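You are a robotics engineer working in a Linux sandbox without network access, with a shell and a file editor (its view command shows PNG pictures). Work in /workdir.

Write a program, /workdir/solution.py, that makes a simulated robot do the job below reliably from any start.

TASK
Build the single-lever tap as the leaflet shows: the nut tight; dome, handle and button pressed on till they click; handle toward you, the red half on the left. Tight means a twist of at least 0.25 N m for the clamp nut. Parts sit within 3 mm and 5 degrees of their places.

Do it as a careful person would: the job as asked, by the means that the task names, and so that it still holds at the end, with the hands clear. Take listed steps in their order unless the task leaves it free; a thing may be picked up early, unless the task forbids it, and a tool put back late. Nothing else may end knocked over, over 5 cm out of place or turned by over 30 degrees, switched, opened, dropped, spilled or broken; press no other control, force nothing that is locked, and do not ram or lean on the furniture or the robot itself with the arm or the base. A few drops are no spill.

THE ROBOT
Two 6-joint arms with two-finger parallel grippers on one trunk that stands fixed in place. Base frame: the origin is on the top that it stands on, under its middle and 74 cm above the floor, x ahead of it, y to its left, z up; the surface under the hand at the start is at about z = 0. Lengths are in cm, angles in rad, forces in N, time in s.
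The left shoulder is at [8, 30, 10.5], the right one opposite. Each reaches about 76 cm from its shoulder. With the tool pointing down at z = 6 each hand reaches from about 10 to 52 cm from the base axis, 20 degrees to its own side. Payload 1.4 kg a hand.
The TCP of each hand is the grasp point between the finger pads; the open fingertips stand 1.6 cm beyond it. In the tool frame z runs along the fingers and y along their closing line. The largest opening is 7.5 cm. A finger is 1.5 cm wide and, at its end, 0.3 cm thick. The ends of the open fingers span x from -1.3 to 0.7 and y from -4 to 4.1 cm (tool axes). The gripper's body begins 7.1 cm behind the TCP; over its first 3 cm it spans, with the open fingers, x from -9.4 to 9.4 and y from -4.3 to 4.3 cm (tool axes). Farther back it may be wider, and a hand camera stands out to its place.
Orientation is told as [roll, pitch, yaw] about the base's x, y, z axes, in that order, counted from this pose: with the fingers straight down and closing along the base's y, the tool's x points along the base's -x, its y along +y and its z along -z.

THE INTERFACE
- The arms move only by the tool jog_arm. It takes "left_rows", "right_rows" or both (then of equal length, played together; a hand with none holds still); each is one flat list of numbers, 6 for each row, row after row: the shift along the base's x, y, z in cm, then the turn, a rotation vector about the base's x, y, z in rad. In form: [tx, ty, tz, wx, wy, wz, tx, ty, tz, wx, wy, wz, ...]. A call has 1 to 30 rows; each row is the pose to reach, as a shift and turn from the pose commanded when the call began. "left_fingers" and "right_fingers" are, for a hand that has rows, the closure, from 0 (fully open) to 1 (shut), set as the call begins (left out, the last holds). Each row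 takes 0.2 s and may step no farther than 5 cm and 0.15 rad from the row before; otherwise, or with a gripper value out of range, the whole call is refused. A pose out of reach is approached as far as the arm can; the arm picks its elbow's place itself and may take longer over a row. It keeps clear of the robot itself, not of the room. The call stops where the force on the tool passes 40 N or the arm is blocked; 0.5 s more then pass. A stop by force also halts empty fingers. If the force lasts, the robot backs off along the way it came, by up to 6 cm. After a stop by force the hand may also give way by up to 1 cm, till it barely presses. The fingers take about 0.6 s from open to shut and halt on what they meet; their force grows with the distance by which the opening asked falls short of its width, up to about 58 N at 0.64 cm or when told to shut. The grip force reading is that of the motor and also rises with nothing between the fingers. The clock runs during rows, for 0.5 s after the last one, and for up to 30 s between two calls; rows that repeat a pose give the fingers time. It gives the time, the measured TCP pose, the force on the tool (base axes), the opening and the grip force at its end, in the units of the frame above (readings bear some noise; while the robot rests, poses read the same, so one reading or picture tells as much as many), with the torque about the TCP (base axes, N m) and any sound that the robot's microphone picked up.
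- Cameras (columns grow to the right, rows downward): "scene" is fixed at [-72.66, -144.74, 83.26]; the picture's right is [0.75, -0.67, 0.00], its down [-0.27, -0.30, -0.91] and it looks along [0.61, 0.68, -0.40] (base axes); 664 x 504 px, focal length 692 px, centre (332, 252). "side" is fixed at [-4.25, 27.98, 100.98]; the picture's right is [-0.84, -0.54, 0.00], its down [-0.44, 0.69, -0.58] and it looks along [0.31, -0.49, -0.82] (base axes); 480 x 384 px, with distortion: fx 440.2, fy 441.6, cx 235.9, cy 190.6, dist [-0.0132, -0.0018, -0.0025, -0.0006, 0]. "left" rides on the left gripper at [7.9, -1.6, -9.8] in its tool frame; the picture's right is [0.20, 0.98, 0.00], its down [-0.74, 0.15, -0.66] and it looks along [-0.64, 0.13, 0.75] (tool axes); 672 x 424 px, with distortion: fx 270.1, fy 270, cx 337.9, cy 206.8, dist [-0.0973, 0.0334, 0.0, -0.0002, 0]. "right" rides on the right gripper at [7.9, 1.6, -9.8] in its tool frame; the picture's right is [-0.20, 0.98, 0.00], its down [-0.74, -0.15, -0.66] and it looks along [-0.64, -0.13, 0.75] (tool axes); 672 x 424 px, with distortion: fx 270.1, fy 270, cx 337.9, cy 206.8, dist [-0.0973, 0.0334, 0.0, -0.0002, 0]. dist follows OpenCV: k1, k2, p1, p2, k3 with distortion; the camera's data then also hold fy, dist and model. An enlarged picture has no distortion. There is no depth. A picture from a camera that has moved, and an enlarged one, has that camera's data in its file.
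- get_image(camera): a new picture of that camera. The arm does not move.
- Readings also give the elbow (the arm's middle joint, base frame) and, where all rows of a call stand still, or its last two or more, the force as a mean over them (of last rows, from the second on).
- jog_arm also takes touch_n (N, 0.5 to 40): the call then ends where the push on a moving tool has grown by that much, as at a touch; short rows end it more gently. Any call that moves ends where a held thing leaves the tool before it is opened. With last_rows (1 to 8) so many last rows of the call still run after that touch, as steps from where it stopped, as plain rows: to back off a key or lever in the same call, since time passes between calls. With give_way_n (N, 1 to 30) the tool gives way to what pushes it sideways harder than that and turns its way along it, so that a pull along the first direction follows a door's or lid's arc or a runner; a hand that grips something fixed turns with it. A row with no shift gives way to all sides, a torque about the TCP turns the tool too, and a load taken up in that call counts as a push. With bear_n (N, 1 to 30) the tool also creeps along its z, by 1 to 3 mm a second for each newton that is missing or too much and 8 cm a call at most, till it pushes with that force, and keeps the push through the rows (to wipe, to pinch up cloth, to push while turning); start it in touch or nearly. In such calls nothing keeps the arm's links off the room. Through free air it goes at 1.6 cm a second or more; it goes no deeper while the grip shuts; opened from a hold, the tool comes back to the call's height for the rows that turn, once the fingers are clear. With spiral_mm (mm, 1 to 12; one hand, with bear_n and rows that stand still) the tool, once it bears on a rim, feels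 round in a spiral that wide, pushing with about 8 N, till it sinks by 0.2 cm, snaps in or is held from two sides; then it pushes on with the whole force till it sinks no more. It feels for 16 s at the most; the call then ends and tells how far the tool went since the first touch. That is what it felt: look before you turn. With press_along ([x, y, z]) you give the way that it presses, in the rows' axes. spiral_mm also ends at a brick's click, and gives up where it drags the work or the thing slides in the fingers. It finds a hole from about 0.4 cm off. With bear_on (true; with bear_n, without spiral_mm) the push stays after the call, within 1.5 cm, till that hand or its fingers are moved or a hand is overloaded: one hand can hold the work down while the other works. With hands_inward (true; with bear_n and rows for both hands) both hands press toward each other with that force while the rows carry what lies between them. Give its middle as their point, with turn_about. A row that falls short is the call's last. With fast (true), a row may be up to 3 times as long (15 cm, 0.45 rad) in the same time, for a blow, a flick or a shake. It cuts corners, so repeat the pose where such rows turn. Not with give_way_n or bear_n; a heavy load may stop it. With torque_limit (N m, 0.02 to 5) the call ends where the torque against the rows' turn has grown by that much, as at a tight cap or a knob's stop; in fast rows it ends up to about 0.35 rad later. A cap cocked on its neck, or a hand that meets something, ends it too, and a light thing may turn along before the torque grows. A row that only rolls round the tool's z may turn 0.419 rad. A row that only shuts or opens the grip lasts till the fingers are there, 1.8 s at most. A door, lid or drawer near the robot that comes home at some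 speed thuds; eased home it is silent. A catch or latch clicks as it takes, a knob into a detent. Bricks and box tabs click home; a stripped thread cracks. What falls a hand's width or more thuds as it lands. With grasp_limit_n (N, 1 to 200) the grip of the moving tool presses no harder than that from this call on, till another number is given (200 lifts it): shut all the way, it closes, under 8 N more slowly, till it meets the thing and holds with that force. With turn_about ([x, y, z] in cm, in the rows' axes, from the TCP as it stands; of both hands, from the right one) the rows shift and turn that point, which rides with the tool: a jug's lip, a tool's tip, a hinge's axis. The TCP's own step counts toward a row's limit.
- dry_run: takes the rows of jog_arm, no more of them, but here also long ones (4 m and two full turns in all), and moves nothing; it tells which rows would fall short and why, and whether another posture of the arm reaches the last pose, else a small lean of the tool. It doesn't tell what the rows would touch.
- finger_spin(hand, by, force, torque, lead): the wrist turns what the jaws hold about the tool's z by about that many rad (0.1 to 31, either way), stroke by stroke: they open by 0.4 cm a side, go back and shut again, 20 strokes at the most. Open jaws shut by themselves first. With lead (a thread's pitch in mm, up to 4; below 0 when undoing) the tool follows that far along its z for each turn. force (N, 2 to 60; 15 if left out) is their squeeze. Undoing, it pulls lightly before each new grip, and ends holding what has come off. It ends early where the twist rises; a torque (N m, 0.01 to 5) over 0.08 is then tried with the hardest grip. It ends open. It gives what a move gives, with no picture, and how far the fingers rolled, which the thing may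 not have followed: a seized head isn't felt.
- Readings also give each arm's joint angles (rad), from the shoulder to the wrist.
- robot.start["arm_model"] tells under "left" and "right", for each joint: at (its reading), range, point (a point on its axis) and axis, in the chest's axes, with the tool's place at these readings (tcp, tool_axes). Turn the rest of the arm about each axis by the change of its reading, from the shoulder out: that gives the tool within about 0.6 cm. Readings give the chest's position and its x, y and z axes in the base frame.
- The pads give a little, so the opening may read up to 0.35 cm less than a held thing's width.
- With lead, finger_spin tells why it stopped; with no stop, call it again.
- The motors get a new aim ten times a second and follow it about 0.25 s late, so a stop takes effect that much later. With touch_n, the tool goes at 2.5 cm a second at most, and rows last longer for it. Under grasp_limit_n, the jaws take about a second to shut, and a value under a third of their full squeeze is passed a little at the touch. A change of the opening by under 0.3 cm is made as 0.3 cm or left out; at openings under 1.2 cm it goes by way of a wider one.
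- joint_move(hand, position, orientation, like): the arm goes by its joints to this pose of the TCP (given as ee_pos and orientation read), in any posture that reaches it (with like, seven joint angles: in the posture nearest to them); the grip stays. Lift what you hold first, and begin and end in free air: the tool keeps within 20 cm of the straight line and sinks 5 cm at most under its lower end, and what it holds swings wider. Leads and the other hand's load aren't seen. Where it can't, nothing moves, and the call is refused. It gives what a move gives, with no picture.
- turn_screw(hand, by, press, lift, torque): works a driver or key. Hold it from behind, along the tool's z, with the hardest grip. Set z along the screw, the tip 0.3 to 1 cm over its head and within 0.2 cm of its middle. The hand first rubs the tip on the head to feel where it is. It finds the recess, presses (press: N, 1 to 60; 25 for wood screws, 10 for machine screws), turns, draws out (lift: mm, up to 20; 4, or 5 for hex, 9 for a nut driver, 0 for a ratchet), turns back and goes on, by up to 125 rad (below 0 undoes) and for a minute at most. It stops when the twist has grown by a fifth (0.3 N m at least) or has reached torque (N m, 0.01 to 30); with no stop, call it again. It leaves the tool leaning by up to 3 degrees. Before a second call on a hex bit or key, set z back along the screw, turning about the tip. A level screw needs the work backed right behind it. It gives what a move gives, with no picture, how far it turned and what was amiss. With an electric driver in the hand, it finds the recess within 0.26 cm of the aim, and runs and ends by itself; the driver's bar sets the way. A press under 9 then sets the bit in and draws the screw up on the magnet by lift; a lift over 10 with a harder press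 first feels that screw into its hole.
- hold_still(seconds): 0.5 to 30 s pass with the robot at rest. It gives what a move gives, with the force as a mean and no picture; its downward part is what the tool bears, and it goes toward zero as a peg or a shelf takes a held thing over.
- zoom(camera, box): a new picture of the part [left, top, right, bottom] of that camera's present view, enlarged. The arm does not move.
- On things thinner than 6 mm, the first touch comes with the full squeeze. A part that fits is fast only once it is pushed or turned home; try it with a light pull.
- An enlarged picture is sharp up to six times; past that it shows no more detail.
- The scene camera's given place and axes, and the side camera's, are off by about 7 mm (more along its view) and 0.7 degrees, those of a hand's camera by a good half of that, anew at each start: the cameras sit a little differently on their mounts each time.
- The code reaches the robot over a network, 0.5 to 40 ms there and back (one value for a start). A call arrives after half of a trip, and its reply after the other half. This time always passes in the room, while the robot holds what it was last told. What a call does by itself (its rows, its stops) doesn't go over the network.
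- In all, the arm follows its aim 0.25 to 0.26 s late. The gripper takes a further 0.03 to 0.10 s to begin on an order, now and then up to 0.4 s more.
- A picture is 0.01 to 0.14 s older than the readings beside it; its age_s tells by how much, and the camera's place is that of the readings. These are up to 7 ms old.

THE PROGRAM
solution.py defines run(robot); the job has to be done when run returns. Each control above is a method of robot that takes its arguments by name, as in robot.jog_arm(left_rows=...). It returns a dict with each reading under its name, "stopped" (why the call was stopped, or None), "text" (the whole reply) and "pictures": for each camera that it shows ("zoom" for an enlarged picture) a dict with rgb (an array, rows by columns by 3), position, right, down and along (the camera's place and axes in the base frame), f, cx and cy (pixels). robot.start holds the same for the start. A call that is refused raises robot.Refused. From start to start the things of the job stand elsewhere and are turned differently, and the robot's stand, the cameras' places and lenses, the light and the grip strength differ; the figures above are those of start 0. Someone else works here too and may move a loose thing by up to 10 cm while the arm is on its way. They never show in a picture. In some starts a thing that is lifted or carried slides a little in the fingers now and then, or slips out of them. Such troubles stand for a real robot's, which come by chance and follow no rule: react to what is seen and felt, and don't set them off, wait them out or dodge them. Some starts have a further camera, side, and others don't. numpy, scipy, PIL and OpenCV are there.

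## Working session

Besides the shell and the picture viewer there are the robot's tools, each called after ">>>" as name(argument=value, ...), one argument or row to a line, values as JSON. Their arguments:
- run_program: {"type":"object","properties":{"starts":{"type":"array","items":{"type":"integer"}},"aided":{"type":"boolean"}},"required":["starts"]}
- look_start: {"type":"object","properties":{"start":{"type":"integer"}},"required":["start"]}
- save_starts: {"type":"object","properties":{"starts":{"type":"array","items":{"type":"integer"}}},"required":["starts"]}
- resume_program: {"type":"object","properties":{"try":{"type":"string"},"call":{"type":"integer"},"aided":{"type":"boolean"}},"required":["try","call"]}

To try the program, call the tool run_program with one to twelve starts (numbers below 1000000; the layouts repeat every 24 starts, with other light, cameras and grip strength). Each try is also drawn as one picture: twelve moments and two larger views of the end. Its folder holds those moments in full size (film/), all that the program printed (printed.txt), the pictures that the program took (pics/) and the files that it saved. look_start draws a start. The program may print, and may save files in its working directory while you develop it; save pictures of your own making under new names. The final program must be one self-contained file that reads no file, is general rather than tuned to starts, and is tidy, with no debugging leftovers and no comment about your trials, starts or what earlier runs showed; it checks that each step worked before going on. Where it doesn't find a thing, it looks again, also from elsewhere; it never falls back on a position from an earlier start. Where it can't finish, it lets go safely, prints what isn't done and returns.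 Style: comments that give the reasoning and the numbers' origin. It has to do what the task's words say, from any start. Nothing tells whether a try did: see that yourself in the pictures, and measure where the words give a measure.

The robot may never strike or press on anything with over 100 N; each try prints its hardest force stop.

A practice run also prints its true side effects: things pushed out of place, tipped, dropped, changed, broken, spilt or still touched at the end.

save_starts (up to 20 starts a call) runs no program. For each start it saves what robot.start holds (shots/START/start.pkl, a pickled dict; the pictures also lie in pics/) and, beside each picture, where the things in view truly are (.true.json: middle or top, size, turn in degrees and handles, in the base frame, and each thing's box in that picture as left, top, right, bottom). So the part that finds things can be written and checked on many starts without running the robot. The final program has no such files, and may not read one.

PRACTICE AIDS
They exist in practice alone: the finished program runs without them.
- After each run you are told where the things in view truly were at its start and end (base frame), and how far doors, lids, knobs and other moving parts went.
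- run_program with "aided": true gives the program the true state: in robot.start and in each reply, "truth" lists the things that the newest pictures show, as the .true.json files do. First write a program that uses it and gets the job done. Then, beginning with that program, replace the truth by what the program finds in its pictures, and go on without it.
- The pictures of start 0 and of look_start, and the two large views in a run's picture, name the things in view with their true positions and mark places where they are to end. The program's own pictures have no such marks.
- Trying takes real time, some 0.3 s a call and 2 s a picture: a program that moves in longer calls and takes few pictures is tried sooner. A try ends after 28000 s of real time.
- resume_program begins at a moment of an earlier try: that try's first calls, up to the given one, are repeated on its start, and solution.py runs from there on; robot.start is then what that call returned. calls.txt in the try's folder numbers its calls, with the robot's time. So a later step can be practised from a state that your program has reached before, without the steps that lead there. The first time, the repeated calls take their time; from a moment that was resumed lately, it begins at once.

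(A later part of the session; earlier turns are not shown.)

View /tmp/m.png

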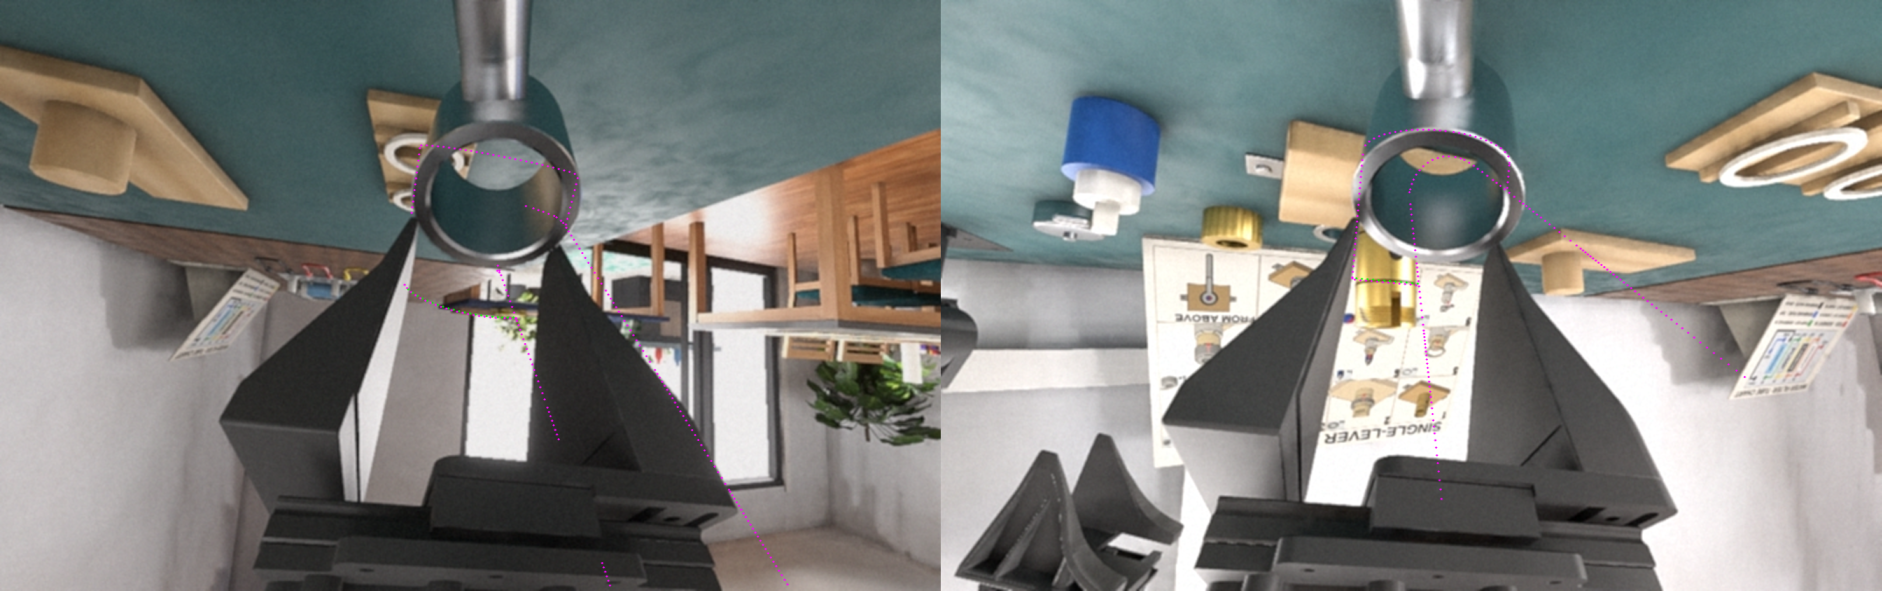

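```bash
cd /workdir && wc -l src/*.py && cat src/m_steps.py src/z_run.py
```

```text
   182 src/a_geom.py
   122 src/b_mesh.py
   109 src/c_parts.py
   258 src/d_vision.py
   132 src/e_space.py
   282 src/f_arm.py
   248 src/g_cell.py
   329 src/h_plan.py
   293 src/i_find.py
   286 src/j_survey.py
   305 src/k_handle.py
   169 src/l_fit.py
   185 src/m_steps.py
    40 src/z_run.py
  2940 total
# ------------------------------------------------------------------ the steps
def lose(thing, T):
    """Notes that a part has fallen from the pose T, and has to be searched for."""
    thing.T = flat_pose(T[0, 3], T[1, 3], 0, yaw_of(T)) @ SET_DOWN[thing.kind][0]
    thing.quality, thing.blur, thing.tumbled = 0.0, 5.0, True


def recover(cell):
    """Empties the hands after a setback, and notes where the part has got to."""
    for arm in cell.arms:
        if arm.held is None:
            continue
        thing, T = arm.held, arm.held_pose
        on_tap, lost = inv(cell.tap) @ T, arm.opening < max(arm.held_width - 0.8, 0.25)
        # No loose part lies within the tap's board.
        over_tap = norm(on_tap[:2, 3]) < 5
        if lost:
            arm.load = 0.0
            arm.take_up_load()
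        if over_tap and on_tap[2, 3] < PARTS[thing.kind].entry - 0.3:
            arm.line(arm.true_pose())
            let_go(cell, arm, flat_pose(0, 0, on_tap[2, 3], yaw_of(on_tap)))
        elif lost:
            arm.held = None
            lose(thing, T)
            if over_tap:
                cell.stack[thing] = flat_pose(0, 0, PARTS[thing.kind].entry, yaw_of(on_tap))
            arm.line(shifted(arm.true_pose(), 2 * UP))
            # Should it still hang by an edge, it comes down here, where it will be looked for.
            arm.set_opening(arm.held_width)
        else:
            if over_tap:
                arm.line(shifted(arm.true_pose(), max(stack_top(cell) + 1.5 - T[2, 3], 0) * UP))
            look_in_hand(cell, arm)
            put_down(cell, arm)


def look_at_tap(cell, step, guesses=()):
    """Measures a part on the tap with the hand that is nearer, from up to three places."""
    place = cell.tap[:2, 3]
    arm = min(cell.arms, key=lambda a: norm(a.true_pose()[:2, 3] - place) + norm(a.kin.base - place))
    for attempt in range(3):
        if (go_to_view(cell, arm, step.thing, arm.read_angles(), 2.0 * attempt + step.whim)
                and inspect(cell, arm, step.thing, guesses)):
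            return True
    return False


def sits_home(cell, step):
    """Looks whether a part is down and level. The task allows 3 mm and 5 degrees."""
    thing = step.thing
    yaw = yaw_of(cell.stack[thing])
    guesses = [shifted(step.home(yaw), rise * UP) for rise in np.arange(0, step.part.entry - step.seat + 0.5, 0.7)]
    if not look_at_tap(cell, step, guesses):
        lose(thing, cell.tap @ cell.stack.pop(thing))
        raise Setback(f"the {step.kind} didn't get onto the tap")
    T = cell.stack[thing]
    if T[2, 3] > step.seat + 0.27 or tilt_of(inv(step.home(yaw_of(T))) @ T) > 0.08:
        return False
    cell.stack[thing], thing.quality = step.home(yaw_of(T)), 1.0
    return True


def swivel(cell, step, yaw):
    plan = take(cell, lambda: plan_on_tap(cell, step, step.home(yaw), swivel=True), step.whim)
    Fitting(cell, step, plan).swivel()


def straighten(cell, spout):
    """Looks whether the spout points to the front, and swivels it there if not.

    The task allows 5 degrees. The aim is 2, which leaves room for the picture's errors, or 4 after many tries.
    """
    if not look_at_tap(cell, spout):
        raise Setback("the spout doesn't show on the tap")
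    yaw = yaw_of(cell.stack[spout.thing])
    cell.stack[spout.thing] = spout.home(yaw)
    straight = abs(yaw) < math.radians(min(2 + spout.whim, 4))
    if not straight:
        swivel(cell, spout, 0.0)
        spout.whim += 0.25
    return straight


def loose_parts(cell, step):
    return [thing for thing in cell.things if thing.kind == step.kind and thing not in cell.stack]


def best_plan(cell, step):
    """The cheapest way onto the tap for any part of the step's kind; looks for one if none is known."""
    things = loose_parts(cell, step)
    if not any(thing.found for thing in things):
        survey(cell, [min(things, key=lambda thing: thing.T is None)], 24)
    plans = [plan_fitting(cell, thing, step) for thing in things if thing.found]
    if not plans:
        # A close look may have been wrong as well, so the next search is free to come back to its place.
        for thing in things:
            thing.refuted.clear()
        raise Setback(f"the {step.kind} isn't to be found")
    return min(plans, key=lambda plan: plan.cost)


def confirm_spout(cell, step, spout):
    """Takes a close look at the loose spout before a hand goes down among the parts.

    From afar a white ring can pass for its hub, and a hand that didn't know of its tube would knock it over.
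    """
    thing, = loose_parts(cell, spout)
    for _ in range(3):
        if not (thing.found and thing.confirmed):
            arm = best_plan(cell, spout).arm
            look_over(cell, arm, thing, arm.read_angles(), step.whim)


def uncover(cell, step, spout):
    """Lays the loose spout elsewhere if it lies over a part, or may hide one that two searches haven't found."""
    covered = [under_spout(cell, thing) for thing in loose_parts(cell, step) if thing.found]
    if all(covered) and (covered or step.whim >= 1):
        arm = take(cell, lambda: best_plan(cell, spout), step.whim).arm
        lift(cell, arm)
        put_down(cell, arm)


def make_room(cell, step, spout):
    """Swivels the fitted spout aside where it makes a part hard to get at."""
    plan, now, gains = best_plan(cell, step), cell.stack[spout.thing], {}
    for yaw in (0.0, -0.45, 0.45, -0.9, 0.9):
        if plan.cost > 4.5 and plan_on_tap(cell, spout, spout.home(yaw), swivel=True).cost < math.inf:
            cell.stack[spout.thing] = spout.home(yaw)
            gains[yaw] = min(plan.cost, 50) - plan_fitting(cell, plan.thing, step).cost - abs(yaw)
            cell.stack[spout.thing] = now
    if max(gains.values(), default=0) > 1.5:
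        swivel(cell, spout, max(gains, key=gains.get))


def advance(cell, step):
    """Brings a step one move nearer to its end; tells whether it is done."""
    # The button should be in line with both the tap and the handle, so it takes half of the handle's error.
    yaw = yaw_of(cell.stack[cell.step_for("handle").thing]) / 2 if step.kind == "button" else 0.0
    if step.thing in cell.stack:
        if sits_home(cell, step) and step.secured:
            return True
        if step.thing in cell.stack:
            target = step.home(yaw if step.part.keyed else yaw_of(cell.stack[step.thing]))
            plan = take(cell, lambda: plan_on_tap(cell, step, target, swivel=False), step.whim)
            fitting = Fitting(cell, step, plan)
            if fitting.height > step.halt + 0.25:
                fitting.slide_on(fitting.height)
            fitting.finish()
        return False
    spout = cell.step_for("spout")
    if spout.thing in cell.stack:
        make_room(cell, step, spout)
    elif step is not spout:
        confirm_spout(cell, step, spout)
        uncover(cell, step, spout)
    plan = take(cell, lambda: best_plan(cell, step), step.whim)
    step.thing = plan.thing
    lift(cell, plan.arm)
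    if plan.target is None:
        put_down(cell, plan.arm)
        step.whim += 0.2
    else:
        plan.target = flat_pose(0, 0, 0, yaw) @ plan.target
        fitting = Fitting(cell, step, plan)
        fitting.approach()
        fitting.slide_on(step.part.entry)
        fitting.finish()
    return False


def persist(cell, step, action):
    """Repeats an action till it reports success, and mends what goes wrong on the way."""
    step.whim = 0.0
    for _ in range(16):
        try:
            recover(cell)
            if action(cell, step):
                return True
        except Setback as setback:
            print(f"{step.kind}: {setback}")
            step.whim += 0.5
            if step.whim > 4:
                break
    return False
def build(cell):
    """Does the job; gives what isn't done."""
    wake_up(cell)
    survey(cell, cell.things, 12)
    if not cell.tap_found or not cell.leaflet.sure:
        return ["the tap's body or the leaflet, which tells its front, wasn't found; nothing is built"]
    cell.disturbed = True
    spout = cell.step_for("spout")
    for number, step in enumerate(cell.steps):
        if step.kind == "handle":
            # Later the lever is in the way of a hand that swivels the spout.
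            persist(cell, spout, straighten)
        if not persist(cell, step, advance):
            return [f"the {later.kind} isn't fitted" for later in cell.steps[number:]]
    persist(cell, spout, straighten)
    # What has clicked is fast, and isn't forced round.
    return [f"the {step.kind} sits askew" for step in cell.steps
            if step.part.keyed and abs(yaw_of(cell.stack[step.thing])) > math.radians(5)]


def withdraw(cell):
    """Puts down whatever is still held, and takes both hands away from the work."""
    for _ in range(3):
        try:
            recover(cell)
            for arm in cell.arms:
                park(arm)
            return
        except Setback as setback:
            print(f"withdrawing: {setback}")


def run(robot):
    cell = Cell(robot)
    try:
        undone = build(cell)
    except Setback as setback:
        undone = [f"the work couldn't begin: {setback}"]
    withdraw(cell)
    print("Not done: " + "; ".join(undone) + "." if undone else "The tap is built.")
```

```bash
cd /workdir && cat src/k_handle.py
```

```text
# ---------------------------------------------------------- taking and leaving
# A part on the tap has about 1 mm of play round the axis; its height and its turn are in question.
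ON_TAP = spread((0.06, 0.06, 0.4), 0.025, 0.15)
# The fingers let go this much wider than the part.
LETTING_GO = 1.4


def middle_of(cell, thing):
    return apply(cell.pose_of(thing), shape_of(thing.kind).middle)


def go_to_view(cell, arm, thing, near, whim, used=()):
    """Moves to a posture close to the angles `near` from which the camera sees a thing well, if there is one,
    and from another side than from the places `used`.

    A loose thing is seen steeply and with all that lies round it, with the fingers 10 cm over the
    table. A part on the tap is seen closer and more from the side, which shows its height.
    """
    closest, slant = (20, 0.9) if thing in cell.stack else (26, 0.55)
    point = middle_of(cell, thing)
    bearing = math.atan2(*(point[:2] - arm.kin.base)[::-1])
    poses = []
    for turn, lean in itertools.product(np.arange(-6, 7) * 0.3, (-0.15, 0.1, 0.35, 0.6)):
        T = tool_pose(point, bearing + turn, lean)
        poses += [shifted(T, point - apply(T @ arm.mount, (closest + farther) * unit((0, row, 1))))
                  for row in (-0.45, -0.2) for farther in (0, 4, 9, 15)]
    q, margin = arm.reach(np.array(poses))
    cameras = np.array(poses) @ arm.mount
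    rays = cameras[:, :3, 3] - point
    sight_lines = point + unit(rays)[:, None] * np.array([4, 6, 8, 11, 14, 18])[:, None]
    # All of the thing should be in the picture's upper half, which is free of the fingers.
    C = carried(np.linalg.inv(cameras), part_balls(thing.kind, cell.pose_of(thing)))
    cut_off = ((np.abs(C[..., 1] / C[..., 2] + 0.3) > 0.38) | (np.abs(C[..., 0] / C[..., 2]) > 1.1)).mean(1)
    cost = (0.6 * np.linalg.norm(q - near, axis=1) + 0.1 * np.linalg.norm(rays, axis=1) + 6 * cut_off
            + 1.5 * np.abs(np.arccos(unit(rays)[:, 2]) - slant) + whim * cell.chance.random(len(q))
            + 2 * ramp(cell.space(but=thing).distance(sight_lines).min(1), 1.5, -0.5))
    if thing in cell.stack and thing.kind in LEVERED:
        # From a side, a turn would look like a droop.
        cost += 2.5 * np.abs(unit(rays) @ cell.pose_of(thing)[:3, 1])
    elif thing.kind == "handle" and not thing.sure:
        # Only from a side does the lever's slope tell which way up it lies.
        cost += 4 * np.abs(unit(rays) @ thing.T[:3, 0])
    for eye in used:
        cost += 6 * ramp(unit(rays[:, :2]) @ unit((eye - point)[:2]), math.cos(0.9), 1)
    gaps = room(arm, q, hand_balls(FULL_OPENING), cell.space(arm))
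    cost = np.where((margin > 0.05) & (gaps > 2), cost + 0.5 * np.maximum(4 - gaps, 0), np.inf)
    if cost.min() < np.inf:
        travel(arm, q[cost.argmin()], FULL_OPENING)
    return cost.min() < np.inf


def looks_brassy(view, T):
    """Whether the near side of a glide ring at T has the colour of the tap's body.

    The chrome under its seat has the same outline, but mirrors the brass. In enlarged pictures
    that has 0.5 to 0.8 times as much blue as green, and the white ring 0.9 to 1.
    """
    toward = unit(apply(inv(T), view.eye) * (1, 1, 0))
    points = [rot(a * UP) @ toward * r + 0.41 * UP for a in np.linspace(-0.5, 0.5, 11) for r in (2.35, 2.5)]
    _, green, blue = (view.sample(view.project(apply(T, points))) * view.gains).T
    return np.median(blue / (green + 1)) < 0.82


def inspect(cell, arm, thing, guesses=()):
    """Measures how a part sits on the tap, also trying `guesses` in the tap's axes; tells whether it shows."""
    shape = shape_of(thing.kind)
    view = arm.look(middle_of(cell, thing), max(shape.radius + 1.5, 6 if guesses else 4.5))
    cell.measure_tap(arm, view, but=thing)
    tap, others = cell.tap_shapes(but=thing)
    poses = [cell.tap @ T for T in (cell.stack[thing], *guesses)]
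    doubt, others = cell.doubt(arm, poses[0], ON_TAP, True), [(tap, cell.tap), *others]

    def turned(steps):
        return [cell.tap @ flat_pose(0, 0, 0, 0.03 * k) @ cell.stack[thing] for k in steps]
    fit = search(view, shape, poses + turned(range(-20, 21)) * (thing.kind in LEVERED), doubt, others, keep=4)
    if fit.score < 0.5 and thing.kind in LEVERED:
        # It may have been knocked round.
        fit = fit.or_better(search(view, shape, turned(range(21, 190)), doubt, others, keep=4))
    if fit.score < 0.5 or fit.count < 40 or thing.kind == "glide ring" and looks_brassy(view, fit.T):
        return False
    T = cell.learn(arm, view, fit, ON_TAP, True)
    cell.stack[thing] = inv(cell.tap) @ T
    return True


def grounded(cell, spout):
    """The spout's pose with its hub on what lies under it: the peg's board or the table.

    Off the peg it rests on its tube as well. A picture hardly tells how high that is, so it gets the
    slope at which it just touches; a gap of 0.3 cm weighs as much as a change by 0.2 rad.
    """
    space, centre, pieces = cell.space(but=spout), apply(spout.T, (0, 0, 2.4)), pieces_of("spout", 24)
    hub, tube = Shape(pieces[0]).vertices, Shape(*pieces[1:]).surface_points(0.5)[0]
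    ground = 1.2 * (space.distance(centre * (1, 1, 0) + 0.6 * UP) < 0)
    slopes = np.arange(-20, 21) * 0.02 if space.distance(centre) > 0 else np.zeros(1)
    poses = [nudged(spout.T, np.r_[0, 0, 0, slope * unit(np.cross(UP, spout.T[:3, 0]))]) for slope in slopes]
    poses = [shifted(T, (ground - apply(T, hub)[:, 2].min()) * UP) for T in poses]
    points = np.array([apply(T, tube) for T in poses])
    gaps = np.minimum(space.distance(points), points[..., 2]).min(1)
    return poses[np.argmin((gaps / 0.3) ** 2 + (slopes / 0.2) ** 2)]


def locate(cell, arm, thing, whole):
    """Finds a part's exact pose from where the hand is; gives by how many cm it was off, a turn
    counted as the way of a fingertip 4 cm out.

    Only a picture that holds the `whole` spout tells how it leans on its peg. From right over it
    a part may be hidden; the look from the side has to do then.
    """
    kind, middle = thing.kind, pose(p=shape_of(thing.kind).middle)
    before = cell.pose_of(thing) @ middle
    if thing in cell.stack and not whole:
        # A tube or a lever is now too near the lens to be measured, and the part has just been.
        cell.measure_tap(arm, arm.look(before[:3, 3], shape_of(kind).radius + 3), but=thing)
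    elif thing in cell.stack:
        if not inspect(cell, arm, thing):
            raise Setback(f"the {kind} doesn't show on the tap")
    else:
        T, shift = levelled(kind, thing.T), max(thing.blur / 2, 0.8)
        freedom = spread((shift, shift, 0.03), 0.004, 0.15)
        if kind == "spout" and cell.space(but=thing).clearance(part_balls(kind, T)) < 0.5:
            T = grounded(cell, thing)
            freedom = spread((shift, shift, 0.15), 0.08 if whole and rest_of(kind, T) == 0 else 0.02, 0.1)
        others, rest = [(shape_of(k, 24), A) for k, A in cell.standing(thing)], rest_of(kind, T)
        guesses = [T]
        if whole and thing.tumbled and kind in LIDS and rest < 2:
            guesses.append(T @ inv(RESTS[kind][rest]) @ RESTS[kind][1 - rest])
        fit = max((examine(cell, arm, kind, guess, others, freedom) for guess in guesses), key=lambda f: f.support)
        if fit.count < 60 and not whole:
            return 0.0
        # Chrome that mirrors the table may show only a third of its edges; its colours then have to agree.
        needed = 0.55 if fit.surprise > 12 else 0.3 if Sight(fit.view).agreement(kind, fit.T) > 0.75 else 0.42
        if fit.score < needed or fit.count < 60:
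            thing.quality = 0.0
            thing.refuted.append(thing.T[:3, 3])
            # If it merely lies another way up or a little aside, it shows best from here.
            scan(cell, arm)
            raise Setback(f"the {kind} isn't where it was")
        # A fit that is far from its guess tells of a moved part, not of the arm's errors.
        thing.T = cell.learn(arm, fit.view, fit, freedom) if fit.surprise < 30 else fit.T
        thing.quality, thing.blur, thing.rival = max(thing.quality, fit.score), blur(cell, arm, thing.T), fit.rival
        thing.confirmed = True
    off = gap(cell.pose_of(thing) @ middle, before)
    return max(norm(off[:3]), 4 * norm(off[3:]))


def look_over(cell, arm, thing, near, whim):
    """Looks at a part and its neighbours from a safe height; tells whether it lay where it was thought to."""
    park(cell.other(arm))
    if thing.kind == "handle" and thing not in cell.stack and (thing.tumbled or rest_of(thing.kind, thing.T) > 0):
        # From afar it looks much the same either way up, so the near look searches for it anew.
        thing.quality = Thing.FOUND
    used = []
    while len(used) < 3 and go_to_view(cell, arm, thing, near, whim, used):
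        before = middle_of(cell, thing)
        used.append(scan(cell, arm).eye)
        if norm(middle_of(cell, thing) - before) > 4:
            return False
        locate(cell, arm, thing, whole=True)
        if not thing.rival:
            break
    return True


def shut_on(arm, kind, width):
    """Shuts the fingers; tells whether they hold something of that width. The pads give by up to 0.35 cm."""
    # A sudden pinch could shoot the light glide ring off; asked for 0.5 cm less, the fingers meet it with some 20 N.
    for opening in (width - 0.5, 0) if kind == "glide ring" else (0,):
        # While a grip settles, the robot may report the part as lost; it is the opening that tells.
        with contextlib.suppress(Setback):
            arm.set_opening(opening)
    return width - 0.5 < arm.opening < width + 0.15


def grip(cell, plan):
    """Takes a last look from over the part and shuts the fingers on it; False if it has moved."""
    arm, thing = plan.arm, plan.thing
    park(cell.other(arm))
    travel(arm, over(arm, cell.pose_of(thing) @ plan.grasp, HOVER), plan.opening)
    for _ in range(3):
        arm.steady(over(arm, cell.pose_of(thing) @ plan.grasp, HOVER))
        arm.take_up_load()
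        off = locate(cell, arm, thing, whole=False)
        if off > 1.5:
            return False
        if off < 0.4:
            break
    T = cell.pose_of(thing) @ plan.grasp
    arm.settle(over(arm, T, 3), 0.15)
    for attempt in range(5):
        off = arm.steady(T)
        # Friction holds a stretched arm up by 0.4 cm at the most, and a fingertip may brush the table.
        if off[2] > (0.5 if attempt else 0.9):
            arm.line(over(arm, T, HOVER))
            raise Setback(f"the fingers met something on their way to the {thing.kind}")
        if norm(off[:3]) < 0.15:
            break
        arm.take_up_load()
        # A little too low does no harm, but from too high the pads would slip off a ring.
        if attempt >= 2 and off[2] < 0.2:
            break
    if not shut_on(arm, thing.kind, plan.width):
        arm.set_opening(plan.opening)
        arm.line(over(arm, T, HOVER))
        raise Setback(f"the fingers didn't shut on the {thing.kind}")
    arm.held, arm.held_width, arm.held_score = thing, arm.opening, 1.0
    thing.quality, thing.rival, thing.tumbled = 1.0, False, False
    T = inv(arm.true_pose()) @ cell.pose_of(thing)
    # The fingers draw the part to their middle.
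    arm.in_hand = arm.as_gripped = shifted(T, (0, -apply(T, plan.grasp[:3, 3])[1], 0))
    cell.stack.pop(thing, None)
    return True


def take(cell, planner, whim):
    """Grips a part as `planner` tells, planning anew after each look; gives the plan that it followed."""
    looked = set()
    for _ in range(9):
        plan = planner()
        arm, thing = plan.arm, plan.thing
        # A plan counts as failed till it has got through.
        thing.failures.append(plan)
        if (arm, thing) not in looked:
            near = arm.angles(cell.pose_of(thing) @ plan.grasp) if plan.cost < math.inf else arm.read_angles()
            if look_over(cell, arm, thing, near, whim):
                looked.add((arm, thing))
        elif plan.cost == math.inf:
            raise Setback(f"no hand can get at the {thing.kind}")
        elif grip(cell, plan):
            thing.failures.clear()
            return plan
        else:
            looked.clear()
        thing.failures.pop()
    raise Setback(f"the {thing.kind} doesn't stay in its place")


def look_in_hand(cell, arm):
    shape = shape_of(arm.held.kind)
    cell.measure_held(arm, arm.look(apply(arm.held_pose, shape.middle), shape.radius + 1.5))


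def lift(cell, arm):
    """Raises the held part. It may slide in the fingers, so it is its own rise that counts."""
    spout = arm.held.kind == "spout"
    arm.set_load(SPOUT_WEIGHT * spout)
    # The spout has to come off its peg.
    goal = arm.held_pose[2, 3] + HOVER + 1.5 * spout
    for _ in range(3):
        if goal - arm.held_pose[2, 3] > 0.8:
            arm.steady(over(arm, arm.true_pose(), goal - arm.held_pose[2, 3]))
            arm.take_up_load()
            look_in_hand(cell, arm)


def let_go(cell, arm, on_tap=None):
    """Opens the hand and draws it up. The part is left on the table, or at the pose `on_tap`."""
    arm.set_load(0.0)
    thing, tool = arm.held, arm.true_pose()
    arm.set_opening(arm.held_width + LETTING_GO + 0.15)
    arm.held, rise = None, HOVER
    if on_tap is None:
        thing.T, thing.blur = levelled(thing.kind, tool @ arm.in_hand), 2.0
        thing.tumbled = tilt_of(tool @ arm.in_hand) > 0.3
    else:
        cell.stack[thing] = on_tap
        if norm(tool[:2, 3] - cell.tap[:2, 3]) < 4:
            rise = max(stack_top(cell) + 1.5 + TIP - tool[2, 3], 3)
    if abs(tool[2, 1]) > 0.2:
        # One finger is partly under the part, so the hand first draws back along the fingers.
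        tool = tool @ pose(p=(0, 0, -2))
        arm.line(tool)
    arm.line(shifted(tool, rise * UP))


def choose_place(cell, arm):
    """The pose in which to let go of the held part: as level as may be, where it has the easiest way on."""
    thing = arm.held
    step = next(step for step in cell.steps if step.kind == thing.kind and step.thing not in cell.stack)
    detour, (poses, tipping) = Detour(cell, thing, step), releases(thing.kind)
    onward = np.where(detour.free, np.minimum(detour.lying, 50), np.inf)
    onward += (0.3 + step.whim) * cell.chance.random(onward.shape)
    balls, space = hand_balls(arm.held_width + 1), planning_space(cell, arm, thing)
    least, best, place = tipping + onward.min(1)[:, None], math.inf, None
    for rest, k in zip(*np.unravel_index(least.argsort(None), least.shape)):
        if least[rest, k] < best - 0.5:
            tools = detour.places @ poses[rest, k] @ inv(arm.in_hand)
            cost = pose_cost(arm, [tools, over(arm, tools, HOVER)], balls, space) + tipping[rest, k] + onward[rest]
            if cost.min() < best:
                best, place = cost.min(), detour.places[cost.argmin()] @ poses[rest, k]
    if place is None:
        raise Setback(f"no place to put the {thing.kind} down")
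    return place


def put_down(cell, arm):
    T = choose_place(cell, arm)
    travel(arm, shifted(T @ inv(arm.in_hand), HOVER * UP))
    look_in_hand(cell, arm)
    arm.settle(shifted(T @ inv(arm.in_hand), 2.5 * UP), 0.2)
    # The table is where the hand stays behind its command.
    for height in np.arange(0.8, -1.8, -0.5):
        if arm.steady(shifted(T @ inv(arm.in_hand), height * UP))[2] > 0.3:
            break
    let_go(cell, arm)
```

```bash
cd /workdir && cat src/g_cell.py && sed -n 1,140p src/h_plan.py
```

```text
# ------------------------------------------------------------- the workplace
CLAMPED = spread(0.005, 0.0005)


class Thing:
    """Something on the table. T is its pose when last seen, `quality` how well that is borne out, and
    `blur` by how many cm it may be off; `rival` is set where another turn would look the same.
    It has `tumbled` if it fell or was let go tipped. It is `confirmed` if a close look found it there;
    `refuted` lists where one didn't, and `failures` the plans to take it that came to nothing.
    """
    # Right fits in enlarged pictures score about 0.7 to 0.95, wrong ones up to 0.6.
    FOUND, SURE = 0.5, 0.68

    def __init__(self, kind):
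        self.kind, self.T, self.quality, self.blur = kind, None, 0.0, math.inf
        self.rival, self.tumbled, self.confirmed, self.refuted, self.failures = False, False, False, [], []

    @property
    def found(self):
        return self.quality >= self.FOUND

    @property
    def sure(self):
        return self.quality >= self.SURE


class Cell:
    """The robot and what it knows of its surroundings."""

    def __init__(self, robot):
        self.robot, self.readings = robot, robot.start
        self.calibration = Calibration()
        self.arms = [Arm(self, name) for name in ("left", "right")]
        self.things = [Thing(kind) for kind in [*SOLIDS, "glide ring"] if kind != "tap"]
        self.leaflet = next(thing for thing in self.things if thing.kind == "leaflet")
        # Till the work begins, things lie as they were laid out; later they may have fallen over.
        self.tap_found, self.disturbed = False, False
        self.walls, self.clicks, self.chance = [], 0, np.random.default_rng(0)
        self.steps = [Step(*row) for row in STEPS]
        self.stack = {}  # the parts that are on the tap, with their poses in its axes

    def call(self, name, **arguments):
        try:
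            reply = getattr(self.robot, name)(**arguments)
        except self.robot.Refused as refusal:
            raise Setback(f"{name} was refused: {refusal}") from None
        if "left_ee_pos" in reply:
            self.readings = reply
        heard = [line for line in reply["text"].splitlines() if line.startswith("heard")]
        self.clicks += any("snap" in line or "click" in line for line in heard)
        return reply

    @property
    def tap(self):
        return self.calibration.tap_pose()

    def other(self, arm):
        return self.arms[arm is self.arms[0]]

    def step_for(self, kind):
        return next(step for step in self.steps if step.kind == kind)

    def pose_of(self, thing):
        return self.tap @ self.stack[thing] if thing in self.stack else thing.T

    def loose(self, but=None):
        taken = [but, *(arm.held for arm in self.arms), *self.stack]
        return [thing for thing in self.things if thing.T is not None and thing not in taken]

    def standing(self, but=None):
        """(kind, pose) of all that stands on the table."""
        fitted = [(thing.kind, self.tap @ T) for thing, T in self.stack.items() if thing is not but]
        return [("tap", self.tap)] * self.tap_found + fitted + [(thing.kind, thing.T) for thing in self.loose(but)]

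    def space(self, arm=None, but=None, other_at=None):
        """What an arm must keep clear of, the other arm included: where it is, or at the angles `other_at`."""
        solids = [s for kind, T in self.standing(but) for s in solids_at(kind, T)] + self.walls
        # Each arm stands on a plate.
        solids += [cuboid((-4.5, -10.5, 0), (4.5, 10.5, 2.2), flat_pose(*a.kin.base)) for a in self.arms]
        rods = list(MAST)
        if arm:
            other = self.other(arm)
            q = other.read_angles() if other_at is None else other_at
            rods += arm_rods(other, q)
            solids += [cuboid((-10.5, -7.5, -10), (2.5, 7.5, 2.6), other.true_pose(q)), capsule(*plate_zone(other.kin))]
        return Space(solids + [capsule(a, b, r + 1.5) for a, b, r in rods])

    def tap_shapes(self, but=None):
        """The tap as far as it is built: one shape for all that is round its axis or fixed, and the
        (shape, pose) of tube, stem and lever, which may swivel and so tell nothing of its place."""
        parts = [(pieces_of(thing.kind, 48), T) for thing, T in self.stack.items() if thing is not but]
        return (Shape(*pieces_of("tap", 48), *(moved(pieces[0], T) for pieces, T in parts)),
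                [(Shape(*pieces[1:]), self.tap @ T) for pieces, T in parts if pieces[1:]])

    # ---- measuring with a hand's camera
    def doubt(self, arm, T, freedom, on_tap=False):
        """Covariance of where a thing at T may seem to be: the arm's errors and its own freedom."""
        J = self.calibration.sensitivity(arm, T, on_tap)
        return J @ self.calibration.P @ J.T + freedom

    def learn(self, arm, view, fit, freedom, on_tap=False):
        """Corrects the calibration by the fit of a standing thing; gives its pose in the new frame."""
        in_camera, tap = inv(view.T) @ fit.T, self.tap
        J = self.calibration.sensitivity(arm, fit.prior, on_tap)
        self.calibration.update(J, J @ self.calibration.P @ J.T + freedom, gap(fit.T, fit.prior), fit.covariance)
        # Loose things were placed by pictures that held the tap too, so they keep their places beside it.
        for thing in self.loose():
            thing.T = self.tap @ inv(tap) @ thing.T
        view.T = arm.true_pose() @ arm.mount
        return view.T @ in_camera

    def measure_tap(self, arm, view, but=None):
        shape, others = self.tap_shapes(but)
        others += [(shape_of(arm.held.kind), arm.held_pose)] if arm.held else []
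        others += [(shape_of(but.kind), self.tap @ self.stack[but])] if but else []
        fit = search(view, shape, [self.tap], self.doubt(arm, self.tap, CLAMPED, True), others)
        if fit.score > 0.5 and fit.count >= 40 and fit.surprise < 40:
            self.learn(arm, view, fit, CLAMPED, True)

    def measure_held(self, arm, view, others=()):
        """Fits the held part, which the (shape, pose) `others` may partly hide; tells whether it shows.

        Between the pads it can shift, turn about their closing line, and roll about its axis or its
        tube. If it no longer fits well where it was, it is looked for five times as far, and then swung
        round. Each fit starts from how the part was gripped, or lay after its last slide, so that the
        small errors of the fits can't add up.
        """
        tool, kind = arm.true_pose(), arm.held.kind
        T = tool @ arm.as_gripped
        to_world = np.kron(np.eye(2), tool[:3, :3])
        to_world[:3, 3:] = np.cross(tool[:3, :3].T, T[:3, 3] - apply(tool, (0, 0, 1))).T
        by_tube = kind == "spout" and arm.held_width < 3
        roll = to_world[:, 3:] @ arm.as_gripped[:3, :3] @ (TUBE_AXES[:, 0] if by_tube else UP)

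        def fit_within(scale, pivots, rolls):
            in_tool = np.diag(np.array([0.15 * scale, 0.03, 0.15 * scale, 0.01, 0.035 * scale, 0.01]) ** 2)
            rolled = 0.02 + 0.01 * scale + max(rolls) / 2
            covariance = to_world @ in_tool @ to_world.T + spread(0.02, 0.003) + np.outer(roll, roll) * rolled ** 2
            poses = [nudged(T, to_world[:, 4] * a + roll * b) for a in pivots for b in rolls]
            if kind in LEVERED and arm.held_width > 3 and scale == 1:
                return search_by_hub(view, kind, T, covariance)
            return search(view, shape_of(kind), poses, covariance, others, keep=2 + scale // 2)
        fit = near = fit_within(1, [0], [0])
        if fit.score < min(0.75, arm.held_score - 0.08):
            # Only a tube or a lever shows a roll well enough to be followed far.
            rolls = np.arange(-2, 3) * 0.08 if kind in LEVERED else [0]
            fit = fit.or_better(fit_within(5, np.arange(-4, 5) * 0.09, rolls))
        if fit.score < 0.55:
            fit = fit.or_better(fit_within(5, np.arange(-15, 16) * 0.09, [0]))
        if fit.score < 0.5 or fit.count < 40:
            return False
        ray = unit(fit.T[:3, 3] - view.eye)
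        if kind.endswith("ring") and abs(ray @ fit.T[:3, 2]) < 0.12:
            # Seen edge on, with its ends behind the fingers, a ring looks the same at any distance.
            fit.T = shifted(fit.T, ray * (ray @ gap(T, fit.T)[:3]))
        arm.in_hand, arm.held_score = inv(tool) @ fit.T, fit.score
        if fit is not near or fit.surprise > 8:
            arm.as_gripped = arm.in_hand
        return True


# ------------------------------------------------------------ ways for an arm
def room(arm, q, balls, space):
    """The least gap between the arm at joint angles (..., 6) and anything else."""
    T, points = arm.chain(q)
    every = np.concatenate([carried(T, balls), link_balls(points)], -2)
    # The table's height is known better than the place of any thing, hence the 0.25 cm.
    table = (every[..., 2] - every[..., 3]).min(-1) + 0.25
    return np.minimum(np.minimum(space.clearance(every), table), own_clearance(arm.kin, q, balls))


def arm_balls(arm):
    balls = hand_balls(arm.opening)
    return balls if arm.held is None else np.concatenate([balls, part_balls(arm.held.kind, arm.in_hand)])


def tucked(arm, heading):
    """Joint angles with the hand drawn in high over the arm's foot; the heading counts toward the other arm."""
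    q = arm.kin.inverse(tool_pose((arm.kin.base[0] + 17, arm.kin.base[1], 21.5), 0, 0.35))[0]
    return np.r_[heading, q[1:]]


def path_through(arm, corners, pace):
    """Joint angles along a broken line, `pace` cm apart as measured at the tool and the wrist."""
    fine = np.concatenate([np.linspace(a, b, 12, endpoint=False) for a, b in zip(corners, corners[1:])]
                          + [[corners[-1]]])
    T, points = arm.kin.chain(fine)
    steps = np.maximum.reduce([np.linalg.norm(np.diff(T[:, :3, 3], axis=0), axis=1),
                               np.linalg.norm(np.diff(points[:, 3], axis=0), axis=1),
                               25 * np.abs(np.diff(fine, axis=0)).max(1)])
    way = np.r_[0, np.cumsum(steps + 1e-9)]
    at = way[-1] * eased(math.ceil(way[-1] / pace) + 3)
    return np.stack([np.interp(at, way, fine[:, j]) for j in range(6)], 1), way[-1]


def find_way(arm, goal):
    """Corners of a way in joint space to the angles `goal`: straight, or over raised and drawn-in postures."""
    start, space, balls = arm.read_angles(), arm.cell.space(arm), arm_balls(arm)
    ends = room(arm, np.array([start, goal]), balls, space)

    def via(q, rise, draw):
        q = q - rise * np.eye(6)[1]
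        return np.clip(q + draw * (np.r_[tucked(arm, q[0])[:5], q[5]] - q), *(arm.kin.limits + (0.06, -0.06)).T)

    def cost(corners):
        path, length = path_through(arm, corners, 2.0)
        gaps = room(arm, path, balls, space)
        if gaps.min() < min(0.6, ends.min() - 0.05):
            return math.inf
        # The soft arm trails and cuts corners by up to 2 cm, so narrower places count against a way.
        return length + 6 * (np.maximum(3.0 - gaps, 0) ** 2).sum()

    ways = [[start, goal]] + [[start, via(start, rise, draw), via(goal, rise, draw), goal]
                              for rise in (0.1, 0.22, 0.4, 0.65) for draw in (0, 0.5, 1)]
    ways += [[start, via(start, rise, 0), via(start, rise, 1), via(goal, rise, 1), via(goal, rise, 0), goal]
             for rise in (0.15, 0.4)]
    costs = [cost(way) for way in ways]
    chance = arm.cell.chance
    while min(costs) == math.inf and len(ways) < 400:
        middle = [via(q + chance.normal(0, 0.25, 6), *chance.uniform(0, (0.7, 1))) for q in (start, goal)]
        ways.append([start, *middle, goal])
        costs.append(cost(ways[-1]))
    if min(costs) == math.inf:
        raise Setback("no free way for the arm")
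    return ways[int(np.argmin(costs))]


def travel(arm, goal, opening=None):
    """Moves through free air to a true tool pose, or to joint angles."""
    goal = arm.angles(goal) if np.ndim(goal) == 2 else goal
    for _ in range(3):
        corners = [arm.aim, *find_way(arm, goal)[1:]]
        # 3.2 cm a row is 16 cm a second.
        if arm.run(path_through(arm, corners, 3.2)[0], opening) or np.abs(arm.read_angles() - goal).max() < 0.1:
            return
    raise Setback("the arm doesn't get to its place")


def parked(arm):
    """Joint angles with an arm drawn in and turned away from the middle, as far as there is room."""
    candidates = np.array([tucked(arm, a) for a in (-1.1, -0.8, -0.5, -0.2, -1.4, 0, 0.3, 0.6)])
    return candidates[np.minimum(room(arm, candidates, hand_balls(FULL_OPENING), arm.cell.space()), 4).argmax()]


def park(arm):
    goal = parked(arm)
    if np.abs(goal - arm.read_angles()).max() > 0.1:
        travel(arm, goal)
# ------------------------------------------------------------ choosing grasps
class Part:
    """How a kind of part is held and how it goes on.

    width: across the grip. lows: heights over its underside for the fingertips' lowest corner.
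    top: upper end of the gripped wall. entry: height of its underside over the table where the
    close fit begins. keyed: whether its turn matters. click: the push (N) at which it snaps home.
    """

    def __init__(self, width, lows, top, entry, keyed=False, click=0):
        self.width, self.lows, self.top, self.entry, self.keyed, self.click = width, lows, top, entry, keyed, click


PARTS = {
    "base ring": Part(5.8, (0.15,), 1.04, BODY_TOP),
    "glide ring": Part(5.5, (-0.3, 0.02), 0.36, BODY_TOP),
    "spout": Part(5.5, (2.0,), 4.7, BODY_TOP, keyed=True),
    "cartridge": Part(3.48, (2.62,), 3.4, BODY_TOP, keyed=True),
    "nut": Part(4.8, (0.7,), 2.55, 11.4),
    "dome": Part(5.5, (1.0,), 2.9, 11.9, click=25),
    "handle": Part(4.5, (0.35,), 1.7, 14.0, keyed=True, click=20),
    "button": Part(2.0, (0.15,), 0.9, 15.2, keyed=True, click=8),
}


class Step:
    """A part's kind, the height of its underside when it is home, and the height to which it is led.

    A part that is screwed or clicks is `secured` once that has been felt or heard. The `whim` grows
    with each setback, and adds so much chance to the costs that other ways get tried.
    """

    def __init__(self, kind, seat, halt):
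        self.kind, self.seat, self.halt, self.part = kind, seat, halt, PARTS[kind]
        self.thing, self.secured, self.whim = None, kind != "nut" and not self.part.click, 0.0

    def home(self, yaw=0.0):
        """The part's pose on the tap. The spout hangs in its play by the weight of its tube."""
        droop = pose(rot([0, 0.031, 0]), (-0.07, 0, 0)) if self.kind == "spout" else np.eye(4)
        return flat_pose(0, 0, self.seat, yaw) @ droop


# The leaflet's order. The rings slide the last bit by themselves, where the palm would meet the
# body's top or the fingertips the part below. The nut stops at its thread, the last three at their catches.
STEPS = [("base ring", 1.8, 3.0), ("glide ring", 2.9, 3.25), ("spout", 3.35, 3.3), ("glide ring", 8.14, 8.5),
         ("cartridge", 8.0, 8.0), ("nut", 9.2, 9.65), ("dome", 8.62, 8.8), ("handle", 12.7, 12.85),
         ("button", 14.7, 14.8)]
# With this lean the wrist's centre is right over the fingertips: a push then hardly bends the wrist.
BEST_LEAN = 0.24
LEANS = (-0.3, -0.15, 0.0, 0.12, BEST_LEAN, 0.36, 0.48, 0.6, 0.72, 0.82, 0.91, 0.95)
HOVER = 5.0
# The fingers come this much wider than the part; the second figure is for where things stand close.
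SPARES = (1.8, 0.9)
# With a ring any lower than this, the palm comes near the body's top.
LOWEST = 3.4
# What it costs to put a part down and take it anew, on the scale of pose_cost.
REGRASP = 2.0


def pad_grasp(point, R, depth):
    """The tool pose that puts the pads, `depth` behind the fingertips, on a point."""
    return pose(R, np.array(point) - R @ [0.05, 0, TIP - depth])


class Grasps:
    """The ways to hold a kind of part: tool poses in its axes, widths and costs.

    Those of one `style` differ only by a turn about the part's axis. Those of style -1 serve only
    to move the part about: to fetch it out of a corner, to stand it up or to swivel it.
    """

    def __init__(self, kind):
        part, rows, around = PARTS[kind], [], np.arange(24) * math.pi / 12
        for style, (low, lean) in enumerate(itertools.product(part.lows, LEANS)):
            depth = min(0.7, (part.top - low) / 2)
            # A fingertip is 1.06 cm wide, so its lower corner hangs by half of that times the lean.
            height = low + depth * math.cos(lean) + 0.53 * abs(math.sin(lean))
            if height < part.top + 0.25:
                cost = (2.5 + 0.4 * part.click) * (lean - BEST_LEAN) ** 2 + 1.5 * (low != part.lows[0])
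                # With more lean, neither the button's top nor the tap's board shows, and these tell its turn.
                cost += 3 * (kind == "button" and lean > 0.6)
                # A thin ring meets only the pads' lower corners, which a lean draws back from its middle.
                ahead = 0.35 * math.sin(lean) * (kind == "glide ring")
                # From 0.85 rad on the camera sees a ring edge on, and can't lead it onto the tap.
                blind = kind.endswith("ring") and lean > 0.85
                rows += [(pad_grasp(rot(a * UP) @ (ahead, 0, height), tool_pose(UP, a, lean)[:3, :3], depth),
                          part.width, -1 if blind else style, cost) for a in around]
        if len(SOLIDS[kind]) > 1:
            free = Space(SOLIDS[kind][1:]).clearance(carried(np.array([r[0] for r in rows]), hand_balls(part.width)))
            rows = [row for row, clear in zip(rows, free) if clear > 0.3]
        if kind not in ("spout", "glide ring"):
            # From all round, for when it has fallen over.
            for lean, a in itertools.product(np.arange(-16, 16) * math.pi / 16, around):
                point = (0, 0, part.top / 2 + math.copysign(0.22, math.cos(lean)))
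                rows.append((pad_grasp(point, tool_pose(UP, a, lean)[:3, :3], min(0.5, 0.3 * part.top)),
                             part.width, -1, 0.6))
        if kind.endswith("ring"):
            # By the wall, which takes the least room. A flat finger in the bore adds 0.2 cm to its width.
            wall, depth = part.width / 2 - 1.95, 0.3 * part.top
            for side, lean, a in itertools.product((1, -1), (0, BEST_LEAN, 0.48), around):
                point = rot(a * UP) @ (0, side * (part.width - wall) / 2, 0.15 + depth + 0.53 * math.sin(lean))
                rows.append((pad_grasp(point, tool_pose(UP, a, lean)[:3, :3], depth), wall, -1, 0.4))
        if kind == "spout":
            # Across the tube: from above, aslant, and from a side for when it lies.
            # The farther from the centre of weight, the worse.
            ways = [(0, lean) for lean in (0, 0.3, 0.6, 0.9, 1.2)] + [
                (side * about, lean) for side in (1, -1) for about in (0.6, 0.8, 1.0, 1.3, 1.57, 1.85, 2.15, 2.45)
                for lean in (-0.3, 0, 0.3, 0.6, 0.85)]
            for x, heading, (about, lean) in itertools.product((6.0, 7.5, 9.0, 11.0, 13.0), (0, math.pi), ways):
                R = TUBE_AXES @ rot([about, 0, 0]) @ tool_pose(UP, heading, lean)[:3, :3]
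                point = (x, 0, 2.25 + 0.49 * (x - 3.81))
                rows.append((pad_grasp(point, R, 0.6 - 0.3 * abs(lean) * (about != 0)), 2.1, -1, 0.4 * (x - 5)))
        if kind == "handle":
            # Across the lever: its width, or its thickness for when it lies on a side.
            for x, heading, lean, side in itertools.product((4.2, 6.5), (0, math.pi), LEANS[::2], (0, 1, -1)):
                R = rot([side * math.pi / 2, 0, 0]) @ tool_pose(UP, heading, lean)[:3, :3]
                rows.append((LEVER @ pad_grasp((x, 0, 0), R, 0.5), 0.69 if side else 1.75, -1, 0.4 * (x - 3)))
        own = Space(SOLIDS[kind])
        rows = [row for row in rows
                if row[2] >= 0 or own.clearance(carried(row[0], hand_balls(row[1] + SPARES[1]))) > 0.25]
        self.G, self.width, self.style, self.cost = (np.array(column) for column in zip(*rows))


grasps_of = functools.cache(Grasps)


def over(arm, T, height):
    """Tool poses (..., 4, 4) raised by a height. Far out, the arm can rise only on an arc round its shoulder."""
    out, T = (T[..., :3, 3] - np.append(arm.kin.base, 0)) * (1, 1, 0), T.copy()
    T[..., :3, 3] += height * (UP - 0.25 * unit(out) * (np.linalg.norm(out, axis=-1, keepdims=True) > 62))
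    return T


def pose_cost(arm, way, balls, space):
    """How hard it is for the tool to pass the poses along the first axis of `way`; inf if it can't."""
    way = np.asarray(way)
    cost, ok = np.full(way.shape[1:-2], np.inf), way[0, ..., 2, 2] < -0.4
    q, margin = arm.reach(way[:, ok])
    # The tremor and the wind-up for a push need about 0.04 rad of each joint's range.
    cost[ok] = np.where(margin > 0.04, 0.1 / np.maximum(margin, 0.04) + 0.12 * q[..., 5] ** 2, np.inf).max(0)
```

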